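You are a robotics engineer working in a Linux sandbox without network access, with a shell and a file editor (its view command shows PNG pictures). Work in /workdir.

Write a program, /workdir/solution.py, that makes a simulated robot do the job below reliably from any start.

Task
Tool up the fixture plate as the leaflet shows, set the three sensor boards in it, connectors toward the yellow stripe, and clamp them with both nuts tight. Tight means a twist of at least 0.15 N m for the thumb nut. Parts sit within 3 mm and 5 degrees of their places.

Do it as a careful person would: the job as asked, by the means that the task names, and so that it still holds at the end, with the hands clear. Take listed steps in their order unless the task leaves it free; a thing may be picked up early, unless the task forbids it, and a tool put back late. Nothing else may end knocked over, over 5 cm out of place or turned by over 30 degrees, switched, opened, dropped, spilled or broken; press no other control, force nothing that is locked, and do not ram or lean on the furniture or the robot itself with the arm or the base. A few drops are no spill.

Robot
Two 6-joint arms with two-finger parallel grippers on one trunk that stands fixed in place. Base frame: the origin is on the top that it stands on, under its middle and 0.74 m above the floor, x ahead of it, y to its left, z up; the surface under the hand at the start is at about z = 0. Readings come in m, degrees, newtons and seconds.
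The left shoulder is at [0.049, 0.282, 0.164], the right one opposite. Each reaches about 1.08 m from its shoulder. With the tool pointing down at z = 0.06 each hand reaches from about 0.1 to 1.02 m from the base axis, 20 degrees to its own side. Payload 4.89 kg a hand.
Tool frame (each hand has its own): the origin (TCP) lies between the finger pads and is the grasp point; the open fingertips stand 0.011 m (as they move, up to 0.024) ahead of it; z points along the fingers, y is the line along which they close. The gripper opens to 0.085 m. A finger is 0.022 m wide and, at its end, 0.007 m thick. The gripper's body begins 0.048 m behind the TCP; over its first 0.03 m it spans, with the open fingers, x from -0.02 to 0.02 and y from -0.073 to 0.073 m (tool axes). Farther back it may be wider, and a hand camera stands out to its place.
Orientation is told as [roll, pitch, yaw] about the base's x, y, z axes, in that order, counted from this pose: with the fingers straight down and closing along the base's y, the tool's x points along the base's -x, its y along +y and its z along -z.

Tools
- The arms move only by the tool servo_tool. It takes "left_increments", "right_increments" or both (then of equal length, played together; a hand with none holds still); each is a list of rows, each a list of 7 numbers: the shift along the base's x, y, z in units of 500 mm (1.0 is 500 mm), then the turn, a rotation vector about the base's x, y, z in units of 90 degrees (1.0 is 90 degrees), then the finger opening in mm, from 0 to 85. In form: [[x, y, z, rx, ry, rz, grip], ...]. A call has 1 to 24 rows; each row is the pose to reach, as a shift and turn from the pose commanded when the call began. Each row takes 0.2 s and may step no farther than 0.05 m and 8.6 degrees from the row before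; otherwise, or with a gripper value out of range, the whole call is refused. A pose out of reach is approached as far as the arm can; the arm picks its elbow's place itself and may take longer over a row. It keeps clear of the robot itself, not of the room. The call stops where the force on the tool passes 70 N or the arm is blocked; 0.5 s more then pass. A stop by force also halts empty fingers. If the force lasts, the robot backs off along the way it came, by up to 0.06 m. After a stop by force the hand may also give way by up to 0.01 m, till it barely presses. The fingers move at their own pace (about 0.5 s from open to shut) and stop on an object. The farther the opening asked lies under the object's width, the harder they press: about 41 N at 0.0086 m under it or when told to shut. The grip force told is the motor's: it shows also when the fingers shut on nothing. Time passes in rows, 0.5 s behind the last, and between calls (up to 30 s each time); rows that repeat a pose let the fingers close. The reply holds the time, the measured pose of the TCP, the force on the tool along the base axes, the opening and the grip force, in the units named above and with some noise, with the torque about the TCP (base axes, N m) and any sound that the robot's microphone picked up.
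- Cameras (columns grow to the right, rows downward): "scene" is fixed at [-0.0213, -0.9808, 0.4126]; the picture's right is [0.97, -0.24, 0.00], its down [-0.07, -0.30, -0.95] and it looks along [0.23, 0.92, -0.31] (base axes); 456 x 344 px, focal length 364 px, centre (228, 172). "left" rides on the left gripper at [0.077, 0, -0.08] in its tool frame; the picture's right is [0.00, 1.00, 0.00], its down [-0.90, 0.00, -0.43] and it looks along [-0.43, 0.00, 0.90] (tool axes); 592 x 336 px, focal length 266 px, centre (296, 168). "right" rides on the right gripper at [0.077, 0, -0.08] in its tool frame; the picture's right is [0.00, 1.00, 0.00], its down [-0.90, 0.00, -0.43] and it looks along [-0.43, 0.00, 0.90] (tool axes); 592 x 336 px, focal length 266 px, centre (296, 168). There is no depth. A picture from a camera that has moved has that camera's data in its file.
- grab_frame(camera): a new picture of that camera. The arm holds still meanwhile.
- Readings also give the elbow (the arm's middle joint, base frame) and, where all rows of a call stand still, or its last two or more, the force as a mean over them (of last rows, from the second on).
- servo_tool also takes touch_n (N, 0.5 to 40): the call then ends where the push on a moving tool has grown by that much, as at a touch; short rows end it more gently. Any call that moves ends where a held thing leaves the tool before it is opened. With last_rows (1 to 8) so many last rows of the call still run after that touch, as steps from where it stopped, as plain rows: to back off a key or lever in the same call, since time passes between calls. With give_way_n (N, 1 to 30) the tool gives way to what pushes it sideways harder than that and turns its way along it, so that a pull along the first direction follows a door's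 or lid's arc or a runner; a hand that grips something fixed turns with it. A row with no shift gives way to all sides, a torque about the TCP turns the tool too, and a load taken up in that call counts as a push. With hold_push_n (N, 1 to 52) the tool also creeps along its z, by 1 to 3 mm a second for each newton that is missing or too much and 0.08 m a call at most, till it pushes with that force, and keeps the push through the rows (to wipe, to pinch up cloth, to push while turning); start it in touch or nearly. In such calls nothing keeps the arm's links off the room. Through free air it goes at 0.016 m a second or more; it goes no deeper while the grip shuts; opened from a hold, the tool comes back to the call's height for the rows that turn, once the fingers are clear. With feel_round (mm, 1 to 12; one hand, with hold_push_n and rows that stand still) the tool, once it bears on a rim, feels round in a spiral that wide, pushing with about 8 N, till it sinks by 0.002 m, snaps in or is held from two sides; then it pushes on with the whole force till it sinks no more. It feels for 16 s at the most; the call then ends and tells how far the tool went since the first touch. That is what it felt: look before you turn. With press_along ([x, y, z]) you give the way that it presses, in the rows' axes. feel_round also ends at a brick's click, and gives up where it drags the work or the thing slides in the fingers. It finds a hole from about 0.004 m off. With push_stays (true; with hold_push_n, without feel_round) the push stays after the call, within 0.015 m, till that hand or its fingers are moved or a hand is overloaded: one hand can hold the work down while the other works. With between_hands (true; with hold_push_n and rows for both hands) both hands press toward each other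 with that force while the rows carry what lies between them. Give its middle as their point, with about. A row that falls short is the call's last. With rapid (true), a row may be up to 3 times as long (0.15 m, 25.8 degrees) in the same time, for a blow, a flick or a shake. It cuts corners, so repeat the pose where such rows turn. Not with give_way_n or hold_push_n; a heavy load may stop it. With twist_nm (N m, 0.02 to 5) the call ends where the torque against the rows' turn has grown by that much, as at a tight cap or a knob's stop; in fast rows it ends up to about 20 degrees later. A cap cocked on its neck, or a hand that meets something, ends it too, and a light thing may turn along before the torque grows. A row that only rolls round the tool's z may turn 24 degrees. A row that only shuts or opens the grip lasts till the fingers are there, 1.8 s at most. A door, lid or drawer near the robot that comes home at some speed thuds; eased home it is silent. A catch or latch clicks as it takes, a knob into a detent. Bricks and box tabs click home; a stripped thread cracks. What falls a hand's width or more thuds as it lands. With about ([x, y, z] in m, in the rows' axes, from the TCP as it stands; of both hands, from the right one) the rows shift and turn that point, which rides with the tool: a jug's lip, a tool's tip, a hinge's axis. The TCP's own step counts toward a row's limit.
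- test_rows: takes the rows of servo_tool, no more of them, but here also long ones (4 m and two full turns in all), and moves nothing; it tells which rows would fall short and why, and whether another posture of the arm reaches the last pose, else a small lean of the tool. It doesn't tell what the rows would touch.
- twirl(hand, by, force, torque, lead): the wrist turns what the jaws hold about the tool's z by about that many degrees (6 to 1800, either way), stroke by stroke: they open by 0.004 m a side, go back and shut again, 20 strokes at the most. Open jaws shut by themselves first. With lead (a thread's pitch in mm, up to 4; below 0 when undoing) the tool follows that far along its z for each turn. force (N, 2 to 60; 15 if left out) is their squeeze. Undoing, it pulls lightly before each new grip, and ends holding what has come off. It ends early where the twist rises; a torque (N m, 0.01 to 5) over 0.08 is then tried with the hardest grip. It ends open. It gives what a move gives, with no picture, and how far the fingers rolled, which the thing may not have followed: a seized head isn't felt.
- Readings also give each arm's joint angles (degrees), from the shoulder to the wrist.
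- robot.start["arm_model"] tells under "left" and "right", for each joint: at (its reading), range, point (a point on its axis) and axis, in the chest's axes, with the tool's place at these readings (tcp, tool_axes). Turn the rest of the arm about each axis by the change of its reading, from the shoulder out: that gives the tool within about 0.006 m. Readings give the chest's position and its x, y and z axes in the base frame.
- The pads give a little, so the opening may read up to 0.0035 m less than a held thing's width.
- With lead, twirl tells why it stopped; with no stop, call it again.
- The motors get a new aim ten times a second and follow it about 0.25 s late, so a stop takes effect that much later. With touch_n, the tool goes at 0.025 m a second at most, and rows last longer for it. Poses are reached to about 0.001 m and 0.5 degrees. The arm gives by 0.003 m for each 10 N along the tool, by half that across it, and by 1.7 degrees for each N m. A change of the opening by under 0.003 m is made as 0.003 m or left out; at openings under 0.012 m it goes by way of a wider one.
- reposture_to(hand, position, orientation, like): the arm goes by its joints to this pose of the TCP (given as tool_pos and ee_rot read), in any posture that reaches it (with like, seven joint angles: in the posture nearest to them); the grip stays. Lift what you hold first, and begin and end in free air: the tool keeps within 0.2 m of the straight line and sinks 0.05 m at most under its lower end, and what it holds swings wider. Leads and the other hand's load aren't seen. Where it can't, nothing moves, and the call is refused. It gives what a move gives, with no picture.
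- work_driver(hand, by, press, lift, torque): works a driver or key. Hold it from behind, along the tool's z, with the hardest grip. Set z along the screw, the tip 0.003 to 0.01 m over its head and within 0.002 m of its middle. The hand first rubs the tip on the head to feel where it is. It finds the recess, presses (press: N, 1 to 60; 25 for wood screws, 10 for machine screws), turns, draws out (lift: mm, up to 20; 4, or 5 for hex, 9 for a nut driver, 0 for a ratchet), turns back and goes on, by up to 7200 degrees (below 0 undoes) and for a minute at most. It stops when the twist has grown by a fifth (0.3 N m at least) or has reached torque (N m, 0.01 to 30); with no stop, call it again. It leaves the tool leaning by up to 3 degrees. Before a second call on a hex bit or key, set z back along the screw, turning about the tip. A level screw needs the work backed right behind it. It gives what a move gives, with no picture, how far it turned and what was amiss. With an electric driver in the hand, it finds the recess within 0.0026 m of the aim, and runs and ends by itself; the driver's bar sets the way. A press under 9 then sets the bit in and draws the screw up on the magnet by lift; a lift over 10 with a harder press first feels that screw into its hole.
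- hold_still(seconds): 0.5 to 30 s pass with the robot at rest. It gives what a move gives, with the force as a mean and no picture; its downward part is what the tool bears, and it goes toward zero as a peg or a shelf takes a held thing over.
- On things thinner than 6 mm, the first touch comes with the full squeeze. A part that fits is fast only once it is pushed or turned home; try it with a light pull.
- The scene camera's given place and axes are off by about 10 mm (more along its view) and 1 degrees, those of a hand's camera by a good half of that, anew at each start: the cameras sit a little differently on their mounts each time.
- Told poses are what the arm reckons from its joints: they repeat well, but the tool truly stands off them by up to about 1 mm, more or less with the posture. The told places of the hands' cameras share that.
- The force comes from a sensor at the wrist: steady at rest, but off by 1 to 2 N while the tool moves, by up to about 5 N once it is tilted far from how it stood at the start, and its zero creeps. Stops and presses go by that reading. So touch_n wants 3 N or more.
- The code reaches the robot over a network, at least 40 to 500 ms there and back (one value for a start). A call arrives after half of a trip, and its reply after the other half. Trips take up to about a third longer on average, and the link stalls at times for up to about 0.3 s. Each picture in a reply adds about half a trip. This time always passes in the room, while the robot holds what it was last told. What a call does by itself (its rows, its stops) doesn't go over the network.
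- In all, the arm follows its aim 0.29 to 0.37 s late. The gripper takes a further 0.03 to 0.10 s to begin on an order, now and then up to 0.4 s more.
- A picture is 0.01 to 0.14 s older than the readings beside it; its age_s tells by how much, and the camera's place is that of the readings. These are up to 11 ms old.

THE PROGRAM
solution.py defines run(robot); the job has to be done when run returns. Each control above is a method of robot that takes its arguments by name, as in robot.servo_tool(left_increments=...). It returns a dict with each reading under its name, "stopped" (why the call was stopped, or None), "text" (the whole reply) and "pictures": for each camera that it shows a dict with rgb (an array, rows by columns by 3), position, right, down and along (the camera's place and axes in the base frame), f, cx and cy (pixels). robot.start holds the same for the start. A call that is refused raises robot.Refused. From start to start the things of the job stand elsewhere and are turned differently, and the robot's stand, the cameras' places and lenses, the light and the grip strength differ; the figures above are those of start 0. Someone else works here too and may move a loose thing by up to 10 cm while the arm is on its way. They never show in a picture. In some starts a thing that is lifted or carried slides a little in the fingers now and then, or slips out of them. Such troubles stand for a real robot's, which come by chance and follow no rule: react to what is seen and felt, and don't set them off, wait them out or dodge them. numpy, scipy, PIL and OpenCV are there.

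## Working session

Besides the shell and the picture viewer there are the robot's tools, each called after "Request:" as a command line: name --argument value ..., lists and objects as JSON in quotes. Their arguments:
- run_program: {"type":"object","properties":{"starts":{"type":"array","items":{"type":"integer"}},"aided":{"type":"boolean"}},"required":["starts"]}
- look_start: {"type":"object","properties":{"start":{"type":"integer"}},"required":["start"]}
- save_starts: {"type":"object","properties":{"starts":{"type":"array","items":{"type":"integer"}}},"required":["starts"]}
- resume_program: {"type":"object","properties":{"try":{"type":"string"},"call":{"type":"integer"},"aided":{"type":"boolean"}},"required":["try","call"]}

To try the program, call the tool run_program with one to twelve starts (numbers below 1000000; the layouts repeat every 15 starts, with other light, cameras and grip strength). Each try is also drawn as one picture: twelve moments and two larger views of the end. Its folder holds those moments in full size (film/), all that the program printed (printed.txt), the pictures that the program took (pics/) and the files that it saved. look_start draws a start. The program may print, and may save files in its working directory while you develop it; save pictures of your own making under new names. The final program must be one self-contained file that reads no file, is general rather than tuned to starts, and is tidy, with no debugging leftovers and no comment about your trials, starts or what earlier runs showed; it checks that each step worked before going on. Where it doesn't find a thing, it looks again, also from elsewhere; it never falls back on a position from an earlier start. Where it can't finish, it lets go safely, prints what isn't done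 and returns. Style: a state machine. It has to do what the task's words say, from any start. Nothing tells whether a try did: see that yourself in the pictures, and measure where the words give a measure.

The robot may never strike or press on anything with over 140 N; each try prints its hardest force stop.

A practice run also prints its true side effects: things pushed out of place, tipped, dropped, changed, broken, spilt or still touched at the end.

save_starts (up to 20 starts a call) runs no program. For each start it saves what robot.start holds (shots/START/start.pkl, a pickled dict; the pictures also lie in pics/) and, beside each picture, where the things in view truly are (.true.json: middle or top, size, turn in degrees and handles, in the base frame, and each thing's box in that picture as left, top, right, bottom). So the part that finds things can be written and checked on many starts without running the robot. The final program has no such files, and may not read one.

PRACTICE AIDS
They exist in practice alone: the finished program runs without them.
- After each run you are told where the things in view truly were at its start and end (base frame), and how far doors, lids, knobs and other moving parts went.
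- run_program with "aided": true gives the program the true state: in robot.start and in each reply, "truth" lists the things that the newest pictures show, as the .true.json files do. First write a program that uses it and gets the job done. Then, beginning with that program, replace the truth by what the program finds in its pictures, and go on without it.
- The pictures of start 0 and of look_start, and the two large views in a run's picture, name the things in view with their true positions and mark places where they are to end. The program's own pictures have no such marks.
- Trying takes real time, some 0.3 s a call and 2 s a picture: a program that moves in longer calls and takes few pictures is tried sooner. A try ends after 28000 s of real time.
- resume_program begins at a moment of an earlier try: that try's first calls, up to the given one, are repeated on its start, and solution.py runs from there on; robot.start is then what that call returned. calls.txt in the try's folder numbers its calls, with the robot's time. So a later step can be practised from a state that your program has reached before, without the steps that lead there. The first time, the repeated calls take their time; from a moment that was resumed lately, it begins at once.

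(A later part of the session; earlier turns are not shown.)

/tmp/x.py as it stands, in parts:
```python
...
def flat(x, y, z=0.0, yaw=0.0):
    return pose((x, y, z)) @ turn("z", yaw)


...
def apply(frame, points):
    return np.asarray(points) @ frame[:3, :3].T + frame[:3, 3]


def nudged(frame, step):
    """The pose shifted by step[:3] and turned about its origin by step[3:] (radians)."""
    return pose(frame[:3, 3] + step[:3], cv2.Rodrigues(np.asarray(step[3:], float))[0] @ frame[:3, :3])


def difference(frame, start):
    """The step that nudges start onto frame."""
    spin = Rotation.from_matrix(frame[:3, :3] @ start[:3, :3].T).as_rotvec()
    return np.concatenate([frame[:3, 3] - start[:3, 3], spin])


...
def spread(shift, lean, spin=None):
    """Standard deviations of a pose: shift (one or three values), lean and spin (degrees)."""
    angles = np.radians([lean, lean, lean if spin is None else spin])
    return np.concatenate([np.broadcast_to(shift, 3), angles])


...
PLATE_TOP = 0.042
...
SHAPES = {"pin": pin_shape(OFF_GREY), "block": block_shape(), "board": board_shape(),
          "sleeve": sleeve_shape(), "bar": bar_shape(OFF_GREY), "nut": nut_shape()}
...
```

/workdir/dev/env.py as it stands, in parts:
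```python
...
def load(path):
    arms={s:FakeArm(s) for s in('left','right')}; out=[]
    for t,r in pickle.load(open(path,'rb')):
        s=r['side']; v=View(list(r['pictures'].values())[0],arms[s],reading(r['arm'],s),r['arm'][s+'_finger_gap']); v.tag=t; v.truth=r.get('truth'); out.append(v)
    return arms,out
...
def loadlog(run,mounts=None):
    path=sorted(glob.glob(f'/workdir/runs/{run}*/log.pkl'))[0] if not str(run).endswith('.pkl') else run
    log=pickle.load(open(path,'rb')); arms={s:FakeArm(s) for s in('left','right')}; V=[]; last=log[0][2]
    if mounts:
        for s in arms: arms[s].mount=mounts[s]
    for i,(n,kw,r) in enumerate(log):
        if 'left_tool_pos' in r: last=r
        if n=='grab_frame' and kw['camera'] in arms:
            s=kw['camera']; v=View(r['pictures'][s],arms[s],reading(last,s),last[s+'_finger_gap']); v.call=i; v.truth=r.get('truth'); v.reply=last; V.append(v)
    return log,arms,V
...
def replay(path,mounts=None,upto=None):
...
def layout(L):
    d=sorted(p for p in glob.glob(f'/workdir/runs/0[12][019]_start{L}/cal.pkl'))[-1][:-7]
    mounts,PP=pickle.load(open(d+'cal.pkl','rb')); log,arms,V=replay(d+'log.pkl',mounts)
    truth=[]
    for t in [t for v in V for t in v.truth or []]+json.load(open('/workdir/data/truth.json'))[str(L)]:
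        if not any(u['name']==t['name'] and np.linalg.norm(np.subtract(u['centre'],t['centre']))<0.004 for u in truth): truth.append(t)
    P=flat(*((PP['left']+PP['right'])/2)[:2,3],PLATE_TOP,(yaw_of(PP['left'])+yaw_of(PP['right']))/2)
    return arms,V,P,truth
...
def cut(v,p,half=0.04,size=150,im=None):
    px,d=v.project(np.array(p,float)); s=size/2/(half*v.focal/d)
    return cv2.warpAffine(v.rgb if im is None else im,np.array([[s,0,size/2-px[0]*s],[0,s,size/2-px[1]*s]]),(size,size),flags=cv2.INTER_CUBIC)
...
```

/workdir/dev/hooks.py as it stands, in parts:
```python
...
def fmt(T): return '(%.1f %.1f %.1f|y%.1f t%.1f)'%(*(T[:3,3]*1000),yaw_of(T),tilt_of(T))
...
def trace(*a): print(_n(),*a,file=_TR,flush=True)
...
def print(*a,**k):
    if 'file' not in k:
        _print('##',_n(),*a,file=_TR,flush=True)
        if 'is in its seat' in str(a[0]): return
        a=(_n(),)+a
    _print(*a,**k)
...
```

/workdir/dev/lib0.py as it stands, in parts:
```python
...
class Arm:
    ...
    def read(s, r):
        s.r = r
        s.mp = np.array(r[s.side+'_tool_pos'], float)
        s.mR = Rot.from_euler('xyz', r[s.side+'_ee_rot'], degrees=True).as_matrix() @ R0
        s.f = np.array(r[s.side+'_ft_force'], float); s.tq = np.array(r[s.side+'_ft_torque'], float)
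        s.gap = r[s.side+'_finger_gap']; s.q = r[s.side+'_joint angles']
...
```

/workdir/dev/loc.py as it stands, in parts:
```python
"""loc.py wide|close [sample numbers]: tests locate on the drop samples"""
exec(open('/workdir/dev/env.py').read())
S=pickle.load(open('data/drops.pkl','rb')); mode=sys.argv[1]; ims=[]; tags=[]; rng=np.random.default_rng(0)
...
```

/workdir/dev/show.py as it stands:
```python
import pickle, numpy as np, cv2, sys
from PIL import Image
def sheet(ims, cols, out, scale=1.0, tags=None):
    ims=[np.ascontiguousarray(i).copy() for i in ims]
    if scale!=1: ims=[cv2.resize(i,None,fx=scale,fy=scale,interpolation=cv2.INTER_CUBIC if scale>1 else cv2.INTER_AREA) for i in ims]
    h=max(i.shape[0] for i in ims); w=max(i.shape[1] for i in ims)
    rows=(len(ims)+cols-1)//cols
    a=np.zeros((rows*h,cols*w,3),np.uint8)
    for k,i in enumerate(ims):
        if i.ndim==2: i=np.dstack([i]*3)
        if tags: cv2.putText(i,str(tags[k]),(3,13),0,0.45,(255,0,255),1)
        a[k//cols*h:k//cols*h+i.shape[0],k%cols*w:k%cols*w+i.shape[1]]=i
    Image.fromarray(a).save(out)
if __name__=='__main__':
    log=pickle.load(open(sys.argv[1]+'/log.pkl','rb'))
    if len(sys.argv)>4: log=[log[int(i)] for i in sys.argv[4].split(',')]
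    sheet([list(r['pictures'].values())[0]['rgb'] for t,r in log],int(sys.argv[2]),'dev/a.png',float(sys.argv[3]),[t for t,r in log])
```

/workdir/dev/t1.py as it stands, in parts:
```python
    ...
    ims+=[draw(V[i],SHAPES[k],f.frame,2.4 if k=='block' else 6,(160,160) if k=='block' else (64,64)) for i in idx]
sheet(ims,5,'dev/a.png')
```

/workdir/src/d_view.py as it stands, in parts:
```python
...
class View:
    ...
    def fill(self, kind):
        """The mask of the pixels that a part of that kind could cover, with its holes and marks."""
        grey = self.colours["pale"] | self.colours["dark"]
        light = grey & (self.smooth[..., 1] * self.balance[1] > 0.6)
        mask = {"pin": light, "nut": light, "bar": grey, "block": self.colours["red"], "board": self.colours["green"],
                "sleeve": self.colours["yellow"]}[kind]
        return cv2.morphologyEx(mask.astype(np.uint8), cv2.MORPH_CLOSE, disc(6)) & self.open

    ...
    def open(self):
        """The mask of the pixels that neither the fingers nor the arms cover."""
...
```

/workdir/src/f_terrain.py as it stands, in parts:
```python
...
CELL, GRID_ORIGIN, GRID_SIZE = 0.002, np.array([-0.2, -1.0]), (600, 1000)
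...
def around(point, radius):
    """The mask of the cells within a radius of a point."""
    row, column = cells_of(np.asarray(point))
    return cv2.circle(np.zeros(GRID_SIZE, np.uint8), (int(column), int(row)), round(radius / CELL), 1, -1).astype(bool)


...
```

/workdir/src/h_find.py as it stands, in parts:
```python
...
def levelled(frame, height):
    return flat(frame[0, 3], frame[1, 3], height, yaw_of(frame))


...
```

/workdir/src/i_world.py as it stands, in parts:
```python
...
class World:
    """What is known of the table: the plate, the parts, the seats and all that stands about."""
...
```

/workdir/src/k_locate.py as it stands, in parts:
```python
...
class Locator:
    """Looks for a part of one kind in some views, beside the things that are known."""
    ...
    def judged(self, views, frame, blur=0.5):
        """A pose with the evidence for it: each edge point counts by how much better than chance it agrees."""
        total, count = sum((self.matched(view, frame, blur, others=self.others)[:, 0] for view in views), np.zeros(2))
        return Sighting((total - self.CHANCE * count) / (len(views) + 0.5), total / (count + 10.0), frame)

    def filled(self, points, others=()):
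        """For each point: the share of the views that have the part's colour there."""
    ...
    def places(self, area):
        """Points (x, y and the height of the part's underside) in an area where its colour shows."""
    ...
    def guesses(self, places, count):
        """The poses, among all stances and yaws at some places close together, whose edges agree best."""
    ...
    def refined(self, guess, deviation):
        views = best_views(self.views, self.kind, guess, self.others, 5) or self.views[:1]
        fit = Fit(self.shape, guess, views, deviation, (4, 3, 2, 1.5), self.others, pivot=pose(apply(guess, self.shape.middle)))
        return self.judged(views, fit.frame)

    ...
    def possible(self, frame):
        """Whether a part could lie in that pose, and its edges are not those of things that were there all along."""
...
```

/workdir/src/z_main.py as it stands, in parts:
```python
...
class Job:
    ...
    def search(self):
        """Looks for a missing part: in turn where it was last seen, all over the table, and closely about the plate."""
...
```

Request:
run_program --starts '[32,34,36,37,38,39]'

```text
start 32: the program ran to its end; ended at 973 s after 408 calls; force stops 0; side effects: none; picture: runs/026_start32/film.png
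truly, at the start (base frame, m): stop block middle [0.302, 0.049, 0.011], turned -19.0 degrees; stop block middle [0.416, 0.04, 0.011], turned -72.0 degrees; stop block middle [0.271, 0.151, 0.011], turned 147.0 degrees; stop block middle [0.399, 0.225, 0.011], turned 168.0 degrees; stop block middle [0.457, 0.349, 0.011], turned 99.0 degrees; stop block middle [0.484, 0.255, 0.011], turned 172.0 degrees; sensor board middle [0.453, 0.112, 0.006], turned -93.0 degrees; hold-down bar middle [0.455, -0.162, 0.008], turned -79.0 degrees; spacer sleeve middle [0.176, -0.23, 0.01], turned -71.0 degrees; thumb nut middle [0.332, -0.538, 0.01], turned 162.0 degrees; thumb nut middle [0.319, -0.413, 0.01], turned -82.0 degrees; leaflet middle [0.631, -0.134, 0.133], turned -92.0 degrees; black antistatic tote middle [0.61, 0.29, 0.028], turned -90.0 degrees; price list book middle [0.61, -0.56, 0.008], turned -84.0 degrees
truly, at the end (base frame, m): stop block middle [0.258, -0.058, 0.053], turned -90.0 degrees; stop block middle [0.258, -0.222, 0.053], turned -90.0 degrees; sensor board middle [0.335, 0.354, 0.006], turned 125.0 degrees; stop block middle [0.352, -0.14, 0.053], turned 90.0 degrees; stop block middle [0.352, -0.222, 0.053], turned 90.0 degrees; sensor board middle [0.305, -0.222, 0.062], turned -90.0 degrees; stop block middle [0.258, -0.14, 0.053], turned -90.0 degrees; stop block middle [0.352, -0.058, 0.053], turned 90.0 degrees; sensor board middle [0.38, 0.128, 0.006], turned -93.0 degrees; hold-down bar middle [0.455, -0.162, 0.008], turned -79.0 degrees; spacer sleeve middle [0.153, -0.376, 0.01], turned 24.0 degrees; spacer sleeve middle [0.176, -0.23, 0.01], turned -71.0 degrees; thumb nut middle [0.332, -0.538, 0.01], turned 162.0 degrees;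 thumb nut middle [0.319, -0.413, 0.01], turned -82.0 degrees
221 A board does not show under the hand.
256 examine dead end
273 examine dead end
347 examine board(335.6 353.6 -0.4|y-144.9 t0.0)
347 board (104.3 278.8 -1.6|y48.9 t3.1) right w11 o20 lean17 c45+4 -> ASIDE (290.0 180.0 0.0|y30.0 t0.0)
360 A board is set down to be taken again.
380 examine board(291.1 179.7 -0.4|y30.1 t0.0)
404 No way was found to take the next board.
409 Not done: 2 x board not set, 2 x sleeve not set, 1 x bar not set, 2 x nut not set

start 34: the program ran to its end; ended at 1298 s after 426 calls; force stops 0; side effects: none; picture: runs/026_start34/film.png
truly, at the start (base frame, m): support pin middle [0.259, -0.39, 0.012], turned -173.0 degrees; stop block middle [0.389, 0.212, 0.011], turned 162.0 degrees; stop block middle [0.103, -0.131, 0.011], turned 117.0 degrees; sensor board middle [0.243, 0.263, 0.02], turned -104.0 degrees; support pin middle [0.381, -0.485, 0.012], turned -127.0 degrees; stop block middle [0.195, 0.219, 0.011], turned 117.0 degrees; stop block middle [0.167, 0.077, 0.011], turned -140.0 degrees; sensor board middle [0.183, 0.135, 0.009], turned -108.0 degrees; support pin middle [0.31, -0.544, 0.012], turned -159.0 degrees; stop block middle [0.416, 0.332, 0.011], turned -9.0 degrees; stop block middle [0.16, 0.301, 0.011], turned 63.0 degrees; sensor board middle [0.487, 0.082, 0.006], turned -17.0 degrees; hold-down bar middle [0.252, -0.331, 0.008], turned 2.0 degrees; spacer sleeve middle [0.376, -0.412, 0.01], turned -31.0 degrees; spacer sleeve middle [0.318, -0.421, 0.01], turned 91.0 degrees; thumb nut middle [0.432, -0.283, 0.01], turned -176.0 degrees
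truly, at the end (base frame, m): stop block middle [0.352, -0.222, 0.053], turned 90.0 degrees; stop block middle [0.258, -0.222, 0.053], turned -90.0 degrees; sensor board middle [0.306, -0.059, 0.062], turned -90.0 degrees; stop block middle [0.352, -0.058, 0.053], turned 90.0 degrees; stop block middle [0.352, -0.14, 0.053], turned 90.0 degrees; sensor board middle [0.305, -0.14, 0.062], turned -90.0 degrees; stop block middle [0.258, -0.14, 0.053], turned -90.0 degrees; stop block middle [0.258, -0.058, 0.053], turned -90.0 degrees; sensor board middle [0.304, -0.222, 0.062], turned -90.0 degrees; hold-down bar middle [0.305, -0.14, 0.066], turned 90.0 degrees; spacer sleeve middle [0.305, -0.277, 0.052], turned 139.0 degrees; thumb nut middle [0.305, -0.277, 0.083], turned 133.0 degrees; thumb nut middle [0.305, -0.003, 0.083], turned 157.0 degrees
351 A bar stopped 9.3 mm above its seat.
427 The job is done.

start 36: the program ran to its end; ended at 1556 s after 521 calls; force stops 0; side effects: none; picture: runs/026_start36/film.png
truly, at the start (base frame, m): support pin middle [0.191, -0.171, 0.012], turned -113.0 degrees; stop block middle [0.394, 0.206, 0.011], turned 149.0 degrees; stop block middle [0.324, 0.145, 0.011], turned 14.0 degrees; sensor board middle [0.451, 0.33, 0.006], turned -3.0 degrees; stop block middle [0.316, 0.231, 0.011], turned -102.0 degrees; stop block middle [0.467, 0.126, 0.011], turned -44.0 degrees; sensor board middle [0.224, 0.238, 0.024], turned -25.0 degrees; stop block middle [0.369, 0.365, 0.011], turned -119.0 degrees; stop block middle [0.484, 0.0, 0.011], turned -140.0 degrees; sensor board middle [0.433, -0.112, 0.006], turned 143.0 degrees; spacer sleeve middle [0.165, -0.458, 0.01], turned 85.0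 degrees; thumb nut middle [0.344, -0.43, 0.01], turned 74.0 degrees; thumb nut middle [0.344, -0.523, 0.01], turned 1.0 degrees; leaflet middle [0.637, -0.123, 0.133], turned -91.0 degrees; black antistatic tote middle [0.61, 0.34, 0.028], turned -90.0 degrees; price list book middle [0.61, -0.51, 0.008], turned -84.0 degrees
truly, at the end (base frame, m): stop block middle [0.352, -0.172, 0.053], turned 90.0 degrees; stop block middle [0.352, -0.09, 0.053], turned 90.0 degrees; sensor board middle [0.305, -0.008, 0.062], turned -90.0 degrees; stop block middle [0.258, -0.09, 0.053], turned -90.0 degrees; stop block middle [0.258, -0.172, 0.053], turned -90.0 degrees; sensor board middle [0.304, -0.09, 0.062], turned -90.0 degrees; stop block middle [0.352, -0.008, 0.053], turned 90.0 degrees; stop block middle [0.258, -0.008, 0.053], turned -90.0 degrees; sensor board middle [0.304, -0.171, 0.062], turned -90.0 degrees; hold-down bar middle [0.305, -0.091, 0.066], turned 90.0 degrees; spacer sleeve middle [0.305, 0.047, 0.052], turned -144.0 degrees; thumb nut middle [0.305, 0.047, 0.083], turned 117.0 degrees
257 board (432.0 -113.0 1.7|y-127.6 t1.6) right w11 o20 lean15 c34+4 -> ASIDE (460.0 120.0 0.0|y-105.0 t0.0)
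265 A board is set down to be taken again.
285 examine board(459.3 119.8 -0.2|y-105.1 t0.0)
320 sleeve (164.1 -458.5 0.0|y0.0 t0.0) right w18 o27 lean45 c76+7 -> ASIDE (160.0 -100.0 -0.5|y90.0 t0.0)
328 The right hand did not get to a sleeve.
328 sleeve (164.1 -458.5 0.0|y0.0 t0.0) right w18 o27 lean45 c81+7 -> ASIDE (160.0 -100.0 -0.5|y90.0 t0.0)
338 A sleeve is set down to be taken again.
357 examine sleeve(160.4 -100.2 -0.4|y-175.2 t0.0)
393 A bar stopped 7.8 mm above its seat.
401 A bar stopped 7.5 mm above its seat.
409 A bar stopped 7.4 mm above its seat.
417 A bar stopped 7.0 mm above its seat.
418 A bar did not go into its seat.
419 A bar is set down to be taken again.
440 examine bar(401.9 154.3 0.1|y29.9 t0.0)
522 The job is done.

start 37: the program ran to its end; ended at 1357 s after 436 calls; force stops 0; side effects: none; picture: runs/026_start37/film.png
truly, at the start (base frame, m): support pin middle [0.16, -0.329, 0.012], turned -167.0 degrees; stop block middle [0.45, 0.063, 0.011], turned 124.0 degrees; stop block middle [0.138, 0.201, 0.011], turned 78.0 degrees; sensor board middle [0.239, 0.261, 0.023], turned 33.0 degrees; stop block middle [0.35, 0.159, 0.011], turned -131.0 degrees; stop block middle [0.435, 0.274, 0.011], turned -2.0 degrees; sensor board middle [0.356, 0.339, 0.006], turned 91.0 degrees; support pin middle [0.241, -0.499, 0.012], turned -116.0 degrees; stop block middle [0.416, 0.404, 0.011], turned -45.0 degrees; stop block middle [0.458, 0.202, 0.011], turned 117.0 degrees; sensor board middle [0.166, 0.041, 0.006], turned 29.0 degrees; hold-down bar middle [0.404, -0.265, 0.008], turned 2.0 degrees; spacer sleeve middle [0.355, -0.462, 0.01], turned 96.0 degrees; spacer sleeve middle [0.324, -0.325, 0.01],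 turned -9.0 degrees; thumb nut middle [0.398, -0.394, 0.01], turned 90.0 degrees; thumb nut middle [0.493, -0.34, 0.01], turned 115.0 degrees
truly, at the end (base frame, m): stop block middle [0.352, -0.122, 0.053], turned 90.0 degrees; stop block middle [0.352, 0.042, 0.053], turned 90.0 degrees; sensor board middle [0.305, 0.042, 0.062], turned -90.0 degrees; stop block middle [0.258, 0.042, 0.053], turned -90.0 degrees; stop block middle [0.258, -0.04, 0.053], turned -90.0 degrees; sensor board middle [0.305, -0.04, 0.062], turned -90.0 degrees; stop block middle [0.258, -0.122, 0.053], turned -90.0 degrees; stop block middle [0.352, -0.04, 0.053], turned 90.0 degrees; sensor board middle [0.305, -0.122, 0.062], turned -90.0 degrees; hold-down bar middle [0.305, -0.04, 0.066], turned 90.0 degrees; spacer sleeve middle [0.305, -0.177, 0.052], turned -10.0 degrees; thumb nut middle [0.305, 0.097, 0.083], turned 120.0 degrees; thumb nut middle [0.305, -0.177, 0.083], turned 103.0 degrees
119 pin (240.6 -499.0 0.0|y0.0 t0.0) left w14 o24 lean30 c27+9 -> ASIDE (160.0 -100.0 0.0|y90.0 t0.0)
127 A pin is set down to be taken again.
146 examine pin(160.2 -99.9 -0.0|y-150.5 t0.0)
437 The job is done.

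start 38: the program ran to its end; ended at 1150 s after 438 calls; force stops 0; side effects: none; picture: runs/026_start38/film.png
truly, at the start (base frame, m): stop block middle [0.374, 0.16, 0.011], turned -147.0 degrees; stop block middle [0.499, -0.059, 0.011], turned -84.0 degrees; sensor board middle [0.369, 0.371, 0.006], turned -130.0 degrees; stop block middle [0.134, 0.123, 0.011], turned -77.0 degrees; stop block middle [0.403, 0.275, 0.011], turned -97.0 degrees; sensor board middle [0.175, 0.015, 0.006], turned 168.0 degrees; stop block middle [0.351, 0.244, 0.011], turned 105.0 degrees; stop block middle [0.438, -0.037, 0.011], turned -72.0 degrees; sensor board middle [0.498, 0.069, 0.006], turned 180.0 degrees; hold-down bar middle [0.467, -0.263, 0.008], turned 83.0 degrees; leaflet middle [0.634, -0.14, 0.133], turned -90.0 degrees; price list book middle [0.61, -0.56, 0.008], turned -84.0 degrees; black antistatic tote middle [0.61, 0.29, 0.028], turned -90.0 degrees
truly, at the end (base frame, m): stop block middle [0.352, -0.14, 0.053], turned 90.0 degrees; stop block middle [0.258, -0.14, 0.053], turned -90.0 degrees; sensor board middle [0.305, -0.141, 0.062], turned -90.0 degrees; stop block middle [0.352, -0.058, 0.053], turned 90.0 degrees; stop block middle [0.258, -0.058, 0.053], turned -90.0 degrees; sensor board middle [0.175, 0.015, 0.006], turned 168.0 degrees; stop block middle [0.352, -0.222, 0.053], turned 90.0 degrees; stop block middle [0.258, -0.222, 0.053], turned -90.0 degrees; sensor board middle [0.482, 0.078, 0.006], turned 180.0 degrees; hold-down bar middle [0.467, -0.263, 0.008], turned 83.0 degrees
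117 pin (245.9 -597.8 -0.0|y-0.0 t0.0) right w14 o24 lean14 c30+10 -> ASIDE (160.0 -100.0 0.0|y-105.0 t0.0)
131 A pin is set down to be taken again.
150 examine pin(160.3 -101.3 -0.0|y-126.9 t0.0)
271 board (498.5 68.9 1.0|y-90.3 t1.0) right w11 o20 lean0 c14+1 -> ASIDE (450.0 90.0 0.0|y-90.0 t0.0)
278 A board slipped out of the fingers.
312 examine dead end
386 examine dead end
404 examine dead end
419 examine dead end
435 examine board(305.3 -141.3 54.3|y0.1 t1.3)
435 No way was found to take the next board.
439 Not done: 2 x board not set, 2 x sleeve not set, 1 x bar not set, 2 x nut not set

start 39: the program ran to its end; ended at 1460 s after 520 calls; force stops 0; side effects: none; picture: runs/026_start39/film.png
truly, at the start (base frame, m): support pin middle [0.393, -0.193, 0.012], turned -169.0 degrees; stop block middle [0.383, 0.625, 0.011], turned 50.0 degrees; stop block middle [0.462, 0.242, 0.011], turned -141.0 degrees; sensor board middle [0.31, 0.405, 0.025], turned 128.0 degrees; support pin middle [0.334, -0.143, 0.012], turned -83.0 degrees; stop block middle [0.415, 0.481, 0.011], turned -179.0 degrees; stop block middle [0.259, 0.654, 0.011], turned 2.0 degrees; sensor board middle [0.176, 0.246, 0.006], turned -89.0 degrees; support pin middle [0.377, -0.141, 0.012], turned -104.0 degrees; stop block middle [0.55, 0.411, 0.011], turned 118.0 degrees; stop block middle [0.443, 0.528, 0.011], turned 174.0 degrees; sensor board middle [0.44, 0.373, 0.006], turned 9.0 degrees; hold-down bar middle [0.457, 0.009, 0.008], turned 83.0 degrees; spacer sleeve middle [0.163, -0.091, 0.01], turned -1.0 degrees; spacer sleeve middle [0.261, -0.057, 0.01], turned 118.0 degrees; thumb nut middle [0.328, -0.063, 0.01], turned -178.0 degrees
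truly, at the end (base frame, m): stop block middle [0.258, 0.078, 0.053], turned -90.0 degrees; stop block middle [0.258, 0.16, 0.053], turned -90.0 degrees; sensor board middle [0.305, 0.159, 0.062], turned -90.0 degrees; stop block middle [0.352, 0.242, 0.053], turned 90.0 degrees; stop block middle [0.258, 0.242, 0.053], turned -90.0 degrees; sensor board middle [0.305, 0.242, 0.062], turned -90.0 degrees; stop block middle [0.352, 0.078, 0.053], turned 90.0 degrees; stop block middle [0.352, 0.16, 0.053], turned 90.0 degrees; sensor board middle [0.305, 0.078, 0.062], turned -90.0 degrees; hold-down bar middle [0.305, 0.16, 0.066], turned 90.0 degrees; thumb nut middle [0.305, 0.297, 0.083], turned 142.0 degrees; thumb nut middle [0.305, 0.023, 0.083], turned 162.0 degrees
171 A block slipped out of the fingers.
202 examine block(440.5 525.4 -0.1|y-111.2 t0.0)
317 board (175.1 246.4 -0.4|y0.7 t0.3) right w32 o42 lean0 c21+6 -> ASIDE (140.0 100.0 0.0|y-75.0 t0.0)
327 A board is set down to be taken again.
344 examine board(140.2 100.3 -0.2|y-75.0 t0.0)
380 A sleeve slipped out of the fingers.
419 examine sleeve(304.6 258.1 57.7|y68.4 t0.3)
521 The job is done.
```

```bash
cd /workdir; awk '$1>=215 || $2>=215' runs/026_start32/trace.txt | grep -v "sits True\|choose  $" | cut -c1-330 | head -70; echo; awk '$1>=268 || $2>=268' runs/026_start38/trace.txt | grep -v "sits True\|choose  $" | cut -c1-330 | head -50
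```

```text
56 survey 3.9s 
88 calibrate 3.1s 
88 take_stock 10.6s block(483.1 255.2 0.0|y-98.5 t0.0) block(398.2 224.4 -0.0|y-102.2 t0.0) bar(455.3 -161.3 -0.1|y11.2 t0.0) block(414.7 40.0 0.1|y16.6 t0.0) block(458.4 348.7 0.0|y-171.3 t0.0) block(303.2 48.9 -0.0|y70.4 t0.0) board(451.4 113.4 -0.2|y-2.6 t0.6) sleeve(176.3 -232.1 -0.0|y-0.0 t0.0) block(269.4 151.2 -0.0|y-121.
88 choose  pin (362.5 -326.5 0.0|y0.0 t0.0) left w14 o24 lean0 c0+0 -> SEAT (305.0 -222.4 32.0|y60.0 t0.0)
90     measure_loose 1 views sup 0.92 n 32 [0.4 1.2 0.0|0.0 0.0 0.0]
90 approach  
92     lower [-0.2 -0.2 -0.1|-0.0 0.0 -0.0] [-0.4  0.7 -0.4] 
93 grasp  gap 13.9 F [-0.2  0.7 -0.2] 
95 carry  gap 13.9 F [0.2 0.6 0. ] 
96     measure_held sup 0.75 n 9 [-0.5 0.0 -0.2|-0.0 -0.0 0.0]
96     plate_offset sup 0.85 n 82 [0.5 0.2 0.0|0.0 0.0 -0.4]
98     lower [0.1 0.3 0.0|0.1 0.1 -0.2] [-0.2  0.7  0.4] stopped in row 9 (left hand): 
98 insert  gap 13.9 F [-0.2  0.7  0.4] stopped in row 9 (left hand): the force on the tool changed by as much as was asked; the commanded pose now lies on the row's line, as far along as the tool got
100 release  
101 verify  
101 choose  pin (144.2 -269.3 -0.0|y0.0 t0.0) left w14 o24 lean0 c5+0 -> SEAT (304.9 -140.4 32.0|y-75.0 t0.0)
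104     measure_loose 1 views sup 0.92 n 32 [0.6 -1.0 0.0|0.0 0.0 0.0]
104 approach  
106     lower [-0.1 0.1 -0.3|0.0 0.0 0.2] [-0.2  0.4 -0.3] 
107 grasp  gap 13.7 F [ 0.   0.5 -0.5] 
109 carry  gap 13.7 F [ 0.1  0.  -0.4] 
110     measure_held sup 0.96 n 11 [-0.0 0.1 -0.0|-0.0 0.0 0.0]
110     plate_offset sup 0.81 n 88 [-0.0 0.7 0.0|0.0 0.0 -0.4]
112     lower [-0.1 -0.7 -0.4|-0.4 -0.0 -0.1] [-0.1 -0.6  1.1] stopped in row 9 (left hand): 
112 insert  gap 13.7 F [-0.1 -0.6  1.1] stopped in row 9 (left hand): the force on the tool changed by as much as was asked; the commanded pose now lies on the row's line, as far along as the tool got
114 release  
115 verify  
115 choose  pin (221.3 -331.9 -0.0|y-0.0 t0.0) left w14 o24 lean0 c0+0 -> SEAT (304.9 -58.4 32.0|y-90.0 t0.0)
117     measure_loose 1 views sup 0.88 n 30 [-1.6 0.7 0.0|0.0 -0.0 0.0]
117 approach  
119     lower [0.2 0.0 -0.7|0.1 -0.1 0.3] [0.5 0.1 0.1] 
120 grasp  gap 13.9 F [0.  0.1 0.3] 
122 carry  gap 13.9 F [0.1 0.8 0.1] 
123     measure_held sup 0.95 n 11 [-0.3 0.1 -0.1|-0.0 -0.0 0.0]
123     plate_offset sup 0.88 n 86 [-0.2 -0.1 0.0|0.0 0.0 -0.4]
125     lower [-0.5 -0.1 -0.5|-0.3 -0.1 0.1] [-0.3  0.2  0.6] stopped in row 9 (left hand): 
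125 insert  gap 13.9 F [-0.3  0.2  0.6] stopped in row 9 (left hand): the force on the tool changed by as much as was asked; the commanded pose now lies on the row's line, as far along as the tool got
127 release  
128 verify  
131 audit  
131 choose  block (414.7 40.0 0.1|y16.6 t0.0) left w60 o69 lean0 c3+0 -> SEAT (257.5 -222.5 42.0|y0.0 t0.0)
133     measure_loose 1 views sup 0.90 n 103 [1.9 -0.0 -0.1|0.0 -0.0 0.7]
133 approach  
135     lower [0.1 -0.2 0.1|-0.0 0.2 -0.2] [0.  0.7 0.3] 
136 grasp  gap 60.0 F [0.1 1.  0.3] 
138 carry  gap 60.0 F [ 0.4  0.6 -0.7] 
139     measure_held sup 0.84 n 73 [-0.3 0.2 0.2|-0.0 -0.2 0.1]
139     plate_offset sup 0.97 n 44 [0.5 -0.4 0.0|0.0 0.0 -0.3]
141     lower [0.8 0.1 0.2|-0.1 0.0 -0.2] [0.1 1.  0.3] stopped in row 9 (left hand): 
141 insert  gap 60.0 F [0.1 1.  0.3] stopped in row 9 (left hand): the force on the tool changed by as much as was asked; the commanded pose now lies on the row's line, as far along as the tool got
143 release  
144 verify  
144 choose  block (398.2 224.4 -0.0|y-102.2 t0.0) left w60 o69 lean0 c1+1 -> SEAT (352.5 -222.4 42.0|y-180.0 t0.0)
146     measure_loose 1 views sup 0.93 n 103 [1.2 1.0 -0.1|0.0 -0.0 -0.5]
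146 approach  
148     lower [0.6 -0.3 0.5|0.1 -0.0 -0.0] [ 0.   0.5 -1.2] 
149 grasp  gap 60.0 F [-0.4  0.2 -1. ] 
152 carry  gap 60.0 F [ 0.1  0.9 -0.9] 
153     measure_held sup 0.88 n 75 [-0.1 0.2 0.1|-0.0 -0.4 -0.1]
153     plate_offset sup 0.84 n 42 [0.1 0.2 0.0|0.0 0.0 -0.3]
155     lower [0.1 0.0 0.6|0.0 0.2 -0.1] [-0.3  0.8  0.5] stopped in row 9 (left hand): 
155 insert  gap 60.0 F [-0.3  0.8  0.5] stopped in row 9 (left hand): the force on the tool changed by as much as was asked; the commanded pose now lies on the row's line, as far along as the tool got
157 release  
158 verify  
158 choose  block (269.4 151.2 -0.0|y-121.7 t0.0) left w60 o69 lean0 c1+3 -> SEAT (352.4 -140.4 42.0|y-180.0 t0.0)
160     measure_loose 1 views sup 0.92 n 102 [1.2 0.1 -0.1|0.0 -0.0 -1.4]
160 approach  
162     lower [0.0 -0.2 0.2|0.0 0.1 -0.0] [-0.1  0.4 -0.6] 
163 grasp  gap 60.0 F [-0.2  0.9 -0.8] 
165 carry  gap 60.0 F [-0.4  0.7 -0.6] 

55 survey 4.0s 
88 calibrate 3.2s 
88 take_stock 10.6s block(351.4 243.6 0.0|y-164.8 t0.0) block(133.2 122.2 -0.1|y13.4 t0.0) block(403.0 273.8 0.0|y-6.4 t0.0) pin(245.9 -597.8 -0.0|y-0.0 t0.0) board(498.5 68.9 1.0|y-90.3 t1.0) block(439.0 -37.1 -0.1|y18.1 t0.0) block(498.9 -58.5 -0.1|y6.7 t0.0) nut(401.9 -353.5 -0.0|y-0.0 t0.0) nut(338.0 -395.8 -0.0|y-0.0 t0.0) 
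88 choose  pin (285.7 -390.3 -0.0|y0.0 t0.0) left w14 o24 lean0 c0+0 -> SEAT (305.0 -222.3 32.0|y60.1 t0.0)
90     measure_loose 1 views sup 0.92 n 32 [-1.5 0.8 0.0|0.0 0.0 -0.0]
90 approach  
92     lower [0.2 -0.1 0.5|-0.2 0.1 -0.1] [0.9 0.2 0.1] 
93 grasp  gap 14.0 F [ 0.7  0.1 -0.1] 
95 carry  gap 14.0 F [ 0.2 -0.3 -0.1] 
96     measure_held sup 0.73 n 9 [0.1 -0.0 -0.0|-0.0 0.0 0.0]
96     plate_offset sup 0.94 n 91 [-0.8 0.8 0.0|0.0 0.0 0.1]
98     lower [-0.4 -0.9 0.7|0.0 -0.1 0.2] [ 0.4 -0.6  1. ] stopped in row 9 (left hand): 
98 insert  gap 14.0 F [ 0.4 -0.6  1. ] stopped in row 9 (left hand): the force on the tool changed by as much as was asked; the commanded pose now lies on the row's line, as far along as the tool got
100 release  
101 verify  
101 choose  pin (413.9 -144.9 -0.0|y0.0 t0.0) left w14 o24 lean0 c10+0 -> SEAT (304.9 -140.3 32.0|y-179.9 t0.0)
106     measure_loose 1 views sup 0.61 n 21 [-2.7 -0.4 0.0|-0.0 -0.0 0.0]
106 approach  
108     lower [0.2 -0.3 -0.1|-0.1 -0.2 -0.2] [ 0.4  0.2 -0.2] 
109 grasp  gap 13.5 F [ 0.6 -0.1  0.6] 
111 carry  gap 13.5 F [ 0.4  0.  -0.1] 
112     measure_held sup 0.87 n 11 [1.1 0.1 0.1|-0.0 0.1 0.0]
112     plate_offset sup 0.81 n 92 [-0.8 0.1 0.0|0.0 0.0 0.0]
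114     lower [0.6 0.0 0.3|-0.0 0.2 0.2] [0.5 0.  0.5] stopped in row 9 (left hand): 
114 insert  gap 13.5 F [0.5 0.  0.5] stopped in row 9 (left hand): the force on the tool changed by as much as was asked; the commanded pose now lies on the row's line, as far along as the tool got
116 release  
117 verify  
117 choose 1.5s pin (245.9 -597.8 -0.0|y-0.0 t0.0) right w14 o24 lean14 c30+10 -> ASIDE (160.0 -100.0 0.0|y-105.0 t0.0)
124     measure_loose 1 views sup 0.97 n 29 [-0.6 0.4 0.0|0.0 0.0 -0.0]
124 approach  
126     lower [-0.4 -0.5 -0.1|0.2 -0.1 0.0] [0.2 0.6 0.4] 
127 grasp  gap 14.0 F [0.3 0.9 0.6] 
131 carry  gap 14.0 F [-0.6  0.3  1. ] 
132     lower [0.3 -0.6 -0.2|-0.0 0.0 0.0] [-0.8  0.4  1.8] stopped in row 9 (right hand):
134 set_down  gap 23.5 F [-0.9  0.5 -0.2] 
150     sightings 5 views 22/0.54 (159.5 -101.6 32.5|y59.7 t177.4) | 22/0.85 (159.8 -102.1 -1.0|y-3.7 t2.5) | 7/0.33 (175.1 -95.0 13.7|y20.4 t81.3) | 4/0.28 (168.7 -87.0 13.9|y59.4 t84.4)
150     measure_loose 5 views sup 0.76 n 106 [-0.1 -0.2 -0.0|-0.0 0.0 -0.0]
150 examine 3.2s pin(160.3 -101.3 -0.0|y-126.9 t0.0)
150 choose  pin (160.3 -101.3 -0.0|y-126.9 t0.0) left w14 o24 lean0 c0+0 -> SEAT (304.8 -58.3 32.0|y0.1 t0.0)
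152     measure_loose 1 views sup 0.86 n 29 [-1.8 0.8 0.0|-0.0 0.0 -0.0]
152 approach  
154     lower [0.1 -0.2 -0.4|0.3 0.4 0.0] [ 0.9 -0.5 -0.4] 
155 grasp  gap 14.0 F [ 1.1 -0.4  0.3] 
157 carry  gap 14.0 F [ 0.4 -0.5  0.1] 
158     measure_held sup 0.85 n 10 [0.1 0.1 -0.0|-0.0 0.0 0.0]
158     plate_offset sup 0.90 n 71 [-0.6 0.3 0.0|0.0 0.0 -0.1]
160     lower [-0.0 -0.1 -0.2|0.0 0.0 0.0] [ 0.7 -0.5  0.5] stopped in row 9 (left hand): 
160 insert  gap 14.0 F [ 0.7 -0.5  0.5] stopped in row 9 (left hand): the force on the tool changed by as much as was asked; the commanded pose now lies on the row's line, as far along as the tool got
162 release  
163 verify  
```

```bash
cd /workdir && cat > dev/tr.py <<'E'
"""tr.py run first last: the trace between two calls, short"""
import sys,glob,re
d=sorted(glob.glob('/workdir/runs/'+sys.argv[1]+'*'))[0]; a,b=int(sys.argv[2]),int(sys.argv[3]) if len(sys.argv)>3 else 10**6
for l in open(d+'/trace.txt'):
    n=int(l.replace('##','').split()[0]); l=l.rstrip()
    if a<=n<=b and not re.search(r'sits True|(choose|approach|release|verify|dropped|inspect|audit)\s*$',l): print(re.sub(r'stopped in row \d+ \(\w+ hand\):?','stop',l).replace('the force on the tool changed by as much as was asked','').split('; the commanded')[0][:300])
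E
python3 dev/tr.py 026_start32 215; echo; python3 dev/tr.py 026_start38 268
```

```text
## 216 A block is in its seat.
219 choose  board (451.4 113.4 -0.2|y-2.6 t0.6) left w32 o42 lean0 c0+16 -> SEAT (305.0 -222.4 56.0|y0.0 t0.0)
221     measure_loose 1 views sup 0.11 n 15 NONE
## 221 A board does not show under the hand.
236     sightings 4 views 14/0.34 (376.2 145.2 20.9|y22.7 t164.2) | 4/0.39 (341.2 328.5 29.1|y-11.7 t173.3)
236 search 12.1s board(376.2 145.2 20.9|y22.7 t164.2) board(341.2 328.5 29.1|y-11.7 t173.3)
256     sightings 5 views 7/0.26 (374.5 144.6 12.1|y-116.7 t170.4) | 7/0.26 (374.5 144.8 12.4|y60.9 t170.7) | 5/0.23 (370.4 127.5 -0.5|y165.5 t5.6)
256     measure_loose 5 views sup 0.00 n 0 NONE
256 examine 4.4s dead end
273     sightings 5 views
273     measure_loose 5 views sup 0.00 n 0 NONE
273 examine 4.5s dead end
325     sightings 20 views 105/0.68 (378.9 128.4 1.0|y-2.8 t3.5) | 3/0.29 (335.3 356.7 2.3|y-142.7 t4.5) | 5/0.23 (122.0 218.2 47.8|y-0.8 t174.3)
325 search 71.6s board(335.3 356.7 2.3|y-142.7 t4.5) board(122.0 218.2 47.8|y-0.8 t174.3) board(378.9 128.4 1.0|y-2.8 t3.5) board(379.6 128.2 1.3|y-2.2 t1.9)
347     sightings 5 views
347     measure_loose 5 views sup 0.82 n 546 [0.3 -3.1 -2.6|-3.8 -2.3 -2.2]
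347 examine 6.6s board(335.6 353.6 -0.4|y-144.9 t0.0)
347 choose 1.2s board (104.3 278.8 -1.6|y48.9 t3.1) right w11 o20 lean17 c45+4 -> ASIDE (290.0 180.0 0.0|y30.0 t0.0)
355     measure_loose 1 views sup 0.82 n 108 [0.9 -1.2 1.6|0.2 -3.1 0.3]
357     lower [-0.5 -0.1 0.0|-0.2 -0.1 -0.2] [0.4 0.1 0.2]
358 grasp  gap 11.3 F [-0.1  0.3  0.2]
360 carry  gap 11.3 F [0.1 0.6 0.4]
## 360 A board is set down to be taken again.
361     lower [0.4 0.1 -0.1|-0.1 -0.0 -0.2] [0.3 0.5 1.5] stop
363 set_down  gap 20.9 F [ 0.4  0.8 -0.8]
380     sightings 5 views 12/0.30 (292.9 163.5 19.6|y-78.7 t161.1) | 12/0.30 (292.6 163.6 19.6|y105.6 t160.3) | 10/0.28 (278.9 188.8 14.2|y-47.6 t159.6) | 5/0.22 (293.8 162.1 1.5|y120.2 t2.0)
380     measure_loose 5 views sup 0.87 n 593 [1.1 -0.3 -0.4|0.0 -0.0 0.1]
380 examine 6.2s board(291.1 179.7 -0.4|y30.1 t0.0)
380 choose  board (291.1 179.7 -0.4|y30.1 t0.0) right w32 o42 lean0 c0+15 -> SEAT (305.0 -222.4 56.0|y0.0 t0.0)
382     measure_loose 1 views sup 0.88 n 120 [0.2 -0.1 0.3|-0.0 0.0 0.1]
384     lower [0.1 0.1 -0.4|0.1 -0.0 0.1] [-0.6  1.3  0.2]
385 grasp  gap 31.9 F [-0.4  1.6  1. ]
388 carry  gap 31.9 F [-0.4  0.4  1. ]
389     measure_held sup 0.90 n 86 [-0.4 0.2 0.4|-0.1 -0.2 0.2]
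389     plate_offset sup 0.86 n 38 [-0.5 0.2 0.0|0.0 0.0 0.5]
391     lower [0.0 -0.3 -0.2|-0.1 -0.0 -0.2] [0.2 0.4 1.5] stop
391 insert  gap 31.9 F [0.2 0.4 1.5] stop 
## 394 A board is in its seat.
404     measure_loose 3 views sup 0.86 n 349 [0.5 -0.2 0.9|1.0 -0.8 0.9]
404 inspect 1.4s
## 404 No way was found to take the next board.
## 409 Not done: 2 x board not set, 2 x sleeve not set, 1 x bar not set, 2 x nut not set
409 finish

268     lower [-0.0 0.1 -0.6|-0.1 -0.2 -0.0] [-0.7  0.5  1.6] stop
268 insert  gap 32.0 F [-0.7  0.5  1.6] stop 
## 271 A board is in its seat.
271 choose 1.5s board (498.5 68.9 1.0|y-90.3 t1.0) right w11 o20 lean0 c14+1 -> ASIDE (450.0 90.0 0.0|y-90.0 t0.0)
273     measure_loose 1 views sup 0.88 n 116 [0.8 -0.2 -1.1|-0.4 -0.9 0.0]
275     lower [-0.2 -0.2 0.1|0.1 0.2 0.1] [-0.8  0.5  0.7]
276 grasp  gap 11.2 F [-0.6  0.   0.8]
278 carry  gap 0.0 F [-0.5  0.6  0.4] stop the held thing left the tool
## 278 A board slipped out of the fingers.
293     sightings 4 views 26/0.43 (499.1 84.0 9.6|y27.7 t172.8)
293 search 10.2s board(499.1 84.0 9.6|y27.7 t172.8)
312     sightings 5 views 8/0.24 (498.9 64.0 1.7|y0.1 t3.0) | 5/0.24 (499.1 65.4 12.4|y-132.3 t170.5)
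312     measure_loose 5 views sup 0.00 n 0 NONE
312 examine 4.6s dead end
368     sightings 20 views 122/0.76 (481.9 78.1 0.7|y-89.7 t0.8) | 15/0.27 (498.7 64.0 3.5|y-3.7 t5.2) | 14/0.26 (481.9 104.3 3.1|y90.3 t4.6) | 15/0.43 (286.8 -128.8 75.0|y97.7 t167.8)
368 search 67.0s board(498.7 64.0 3.5|y-3.7 t5.2) board(481.9 104.3 3.1|y90.3 t4.6) board(286.8 -128.8 75.0|y97.7 t167.8) board(303.9 -142.1 60.9|y0.7 t6.7)
386     sightings 5 views 11/0.26 (499.3 64.2 4.5|y0.0 t1.7) | 6/0.23 (499.6 64.2 4.9|y179.5 t1.1)
386     measure_loose 5 views sup 0.21 n 140 NONE
386 examine 5.0s dead end
404     sightings 5 views
404     measure_loose 5 views sup 0.45 n 304 NONE
404 examine 5.3s dead end
419     sightings 5 views 7/0.31 (304.7 -137.2 56.8|y176.3 t12.1)
419     measure_loose 5 views sup 0.00 n 0 NONE
419 examine 5.2s dead end
435     sightings 5 views 15/0.36 (306.3 -136.9 54.3|y-179.9 t16.8) | 13/0.71 (306.0 -141.5 56.3|y-0.3 t3.3)
435     measure_loose 5 views sup 0.92 n 274 [-0.7 0.2 -1.9|1.5 -4.2 0.4]
435 examine 7.2s board(305.3 -141.3 54.3|y0.1 t1.3)
## 435 No way was found to take the next board.
## 439 Not done: 2 x board not set, 2 x sleeve not set, 1 x bar not set, 2 x nut not set
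439 finish
```

```bash
cd /workdir && cat > dev/at.py <<'E'
"""helpers: world at a call of a run (needs the code to be unchanged up to there), or from truth"""
exec(open('/workdir/dev/env.py').read())
def views_of(name,a,b):
    d=sorted(glob.glob('/workdir/runs/'+name+'*'))[0]; mounts,PP=pickle.load(open(d+'/cal.pkl','rb'))
    log,arms,V=replay(d+'/log.pkl',mounts,b+1)
    for s in arms: arms[s].plate=PP[s]
    P=levelled(nudged(PP['left'],difference(PP['right'],PP['left'])/2),PLATE_TOP)
    return P,[v for v in V if v.call<90],[v for v in V if a<v.call<=b]
E
cat > /tmp/r.py <<'E'
exec(open('/workdir/dev/at.py').read())
ims=[]
for name,a,b,T in (('026_start32',363,380,flat(.2911,.1797,0,30.1)),('026_start32',236,256,flat(.3795,.128,0,-3)),('026_start38',293,312,flat(.482,.078,0,-90)),('026_start38',278,293,flat(.482,.078,0,-90))):
    P,first,V=views_of(name,a,b); w=World(P); w.scenery=np.zeros(GRID_SIZE,np.float32); w.first_views=first
    L=Locator(w,'board',V); print(name,len(V),'true',L.judged(V,T)[:2],L.refined(T,spread(0.004,10.))[:2],'filled',L.filled(apply(T,[SHAPES['board'].middle])),L.possible(T))
    pl=L.places(around(T[:3,3],0.022)); print(len(pl),np.linalg.norm(pl-T[:3,3],axis=1).min() if len(pl) else None)
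    for v in V[:5]:
        im=cut(v,T[:3,3],0.06,200); ims.append(im); 
    ims+=[ims[-1]*0]*(5-len(V[:5]))
    for v in V[:5]: ims.append(cut(v,T[:3,3],0.06,200,np.repeat(v.fill('board')[...,None]*255,3,2).astype(np.uint8)))
    ims+=[ims[-1]*0]*(5-len(V[:5]))
sheet(ims,10,'dev/a.png',1.0)
E
python3 /tmp/r.py
```

```text
026_start32 5 true (np.float64(118.48535988547586), np.float64(0.8767390410105388)) (np.float64(117.66617542613636), np.float64(0.8812713461919218)) filled [0.9615] True
352 0.0009486832980504532
026_start32 5 true (np.float64(116.49854791814631), np.float64(0.8639729870580091)) (np.float64(119.22668956409801), np.float64(0.8403004824706553)) filled [0.9615] True
358 0.0004999999999999449
026_start38 5 true (np.float64(115.99739268909802), np.float64(0.8809268306103202)) (np.float64(118.38009199662642), np.float64(0.8994509762731092)) filled [0.9615] True
360 8.886119947416683e-17
026_start38 4 true (np.float64(124.8468031141493), np.float64(0.8843650538064448)) (np.float64(121.21287909613716), np.float64(0.8304616658151012)) filled [0.9524] True
377 8.886119947416683e-17
```

View /workdir/dev/a.png

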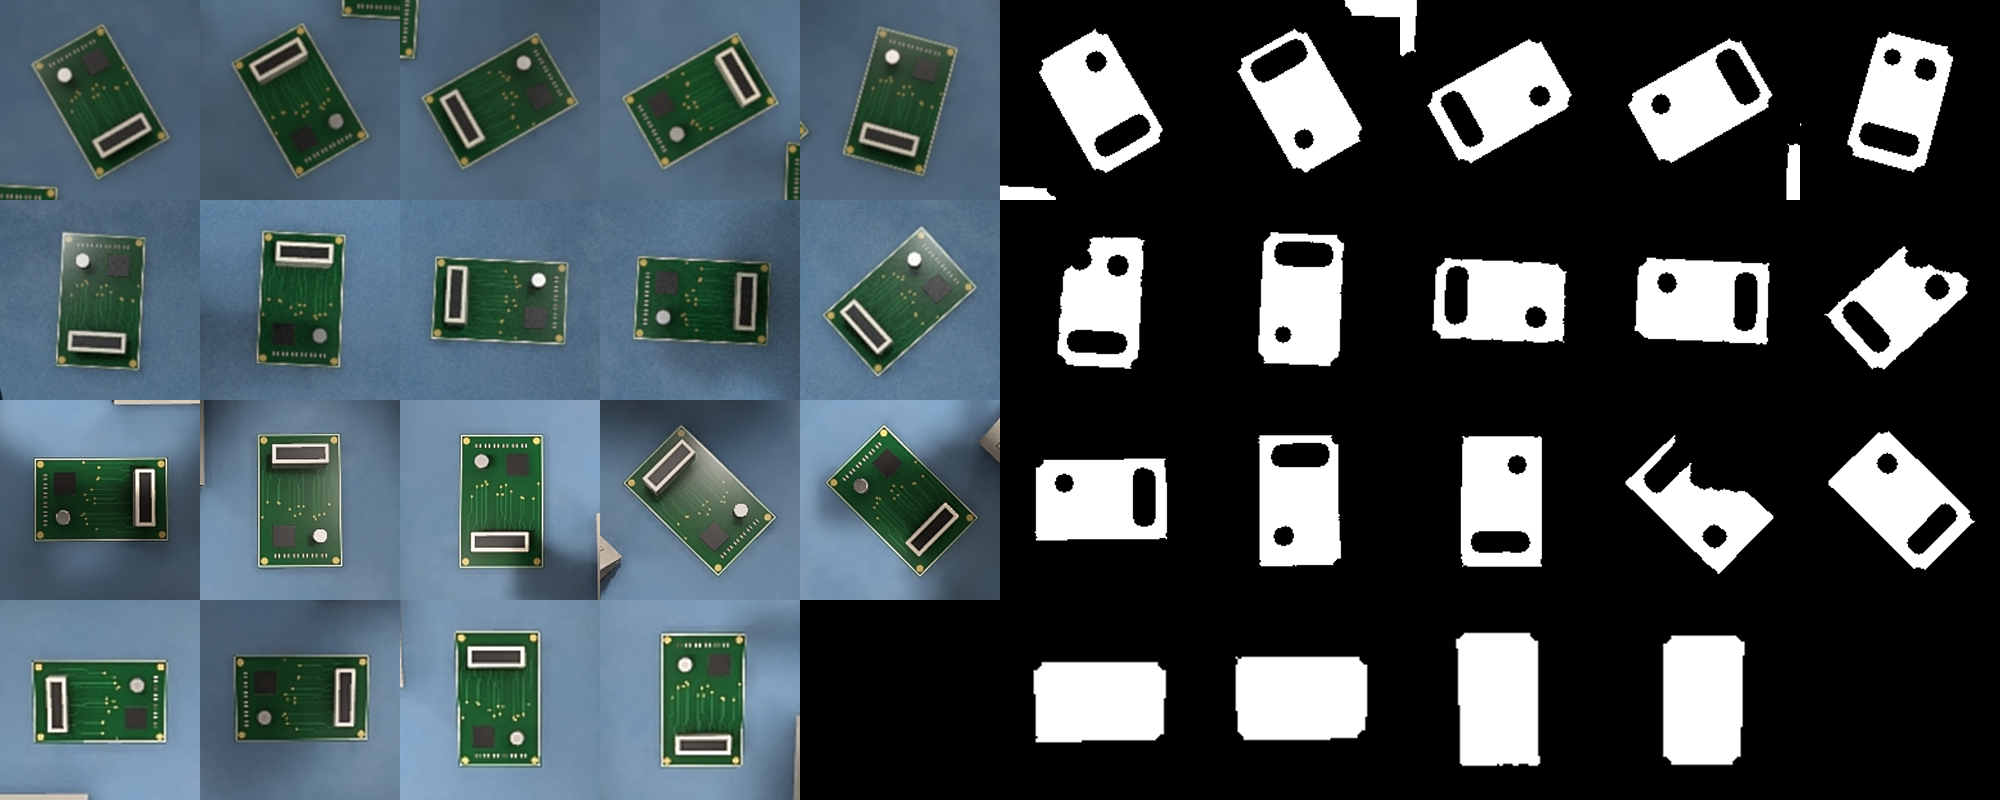

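```bash
cd /workdir && cat > /tmp/r.py <<'E'
exec(open('/workdir/dev/at.py').read())
for name,a,b,T in (('026_start32',363,380,flat(.2911,.1797,0,30.1)),('026_start38',293,312,flat(.482,.078,0,-90))):
    P,first,V=views_of(name,a,b); w=World(P); w.scenery=np.zeros(GRID_SIZE,np.float32); w.first_views=first
    L=Locator(w,'board',V)
    pl=L.places(around(T[:3,3],0.022)); print(np.unique(pl[:,2]))
    for sc,up,f in L.guesses(pl,5):
        r=L.refined(f,spread(0.004,10.0)); print('%.0f'%sc,up,fmt(f),'%.0f/%.2f'%r[:2],fmt(r.frame),L.possible(r.frame))
E
python3 /tmp/r.py
```

```text
[0.]
105 (0, 0, 1) (292.0 180.0 0.0 | yaw 29.50 tilt 0.00) 118/0.88 (291.3 179.2 -3.3 | yaw 30.27 tilt 4.31) False
55 (0, 0, 1) (292.0 180.0 0.0 | yaw -149.30 tilt 0.00) 67/0.58 (291.2 179.7 -6.4 | yaw -149.57 tilt 1.68) False
28 (0, 0, -1) (294.0 180.0 12.6 | yaw 0.00 tilt 180.00) 72/0.82 (292.9 179.4 -0.6 | yaw -90.69 tilt 168.95) False
28 (0, 0, -1) (294.0 180.0 12.6 | yaw 0.00 tilt 180.00) 71/0.82 (292.8 179.3 -0.8 | yaw 87.38 tilt 169.53) False
10 (0, 0, -1) (276.0 192.0 12.6 | yaw 0.00 tilt 180.00) 10/0.28 (278.9 188.8 14.2 | yaw -47.64 tilt 159.57) True
[0.]
110 (0, 0, 1) (482.0 78.0 0.0 | yaw -90.31 tilt 0.00) 118/0.90 (481.9 77.7 -3.2 | yaw -90.25 tilt 2.56) False
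54 (0, 0, 1) (482.0 76.0 0.0 | yaw 88.49 tilt 0.00) 74/0.62 (481.8 76.7 -3.9 | yaw 89.71 tilt 3.83) False
28 (0, 0, -1) (484.0 80.0 12.6 | yaw 0.00 tilt 180.00) 80/0.90 (481.6 77.6 -1.4 | yaw 106.69 tilt 171.23) False
27 (0, 0, -1) (484.0 80.0 12.6 | yaw 0.00 tilt 180.00) 80/0.90 (481.5 77.6 -1.2 | yaw -73.26 tilt 171.58) False
12 (0, 0, 1) (498.0 64.0 0.0 | yaw 0.00 tilt 0.00) 8/0.24 (498.9 64.0 1.6 | yaw 0.14 tilt 2.95) True
```

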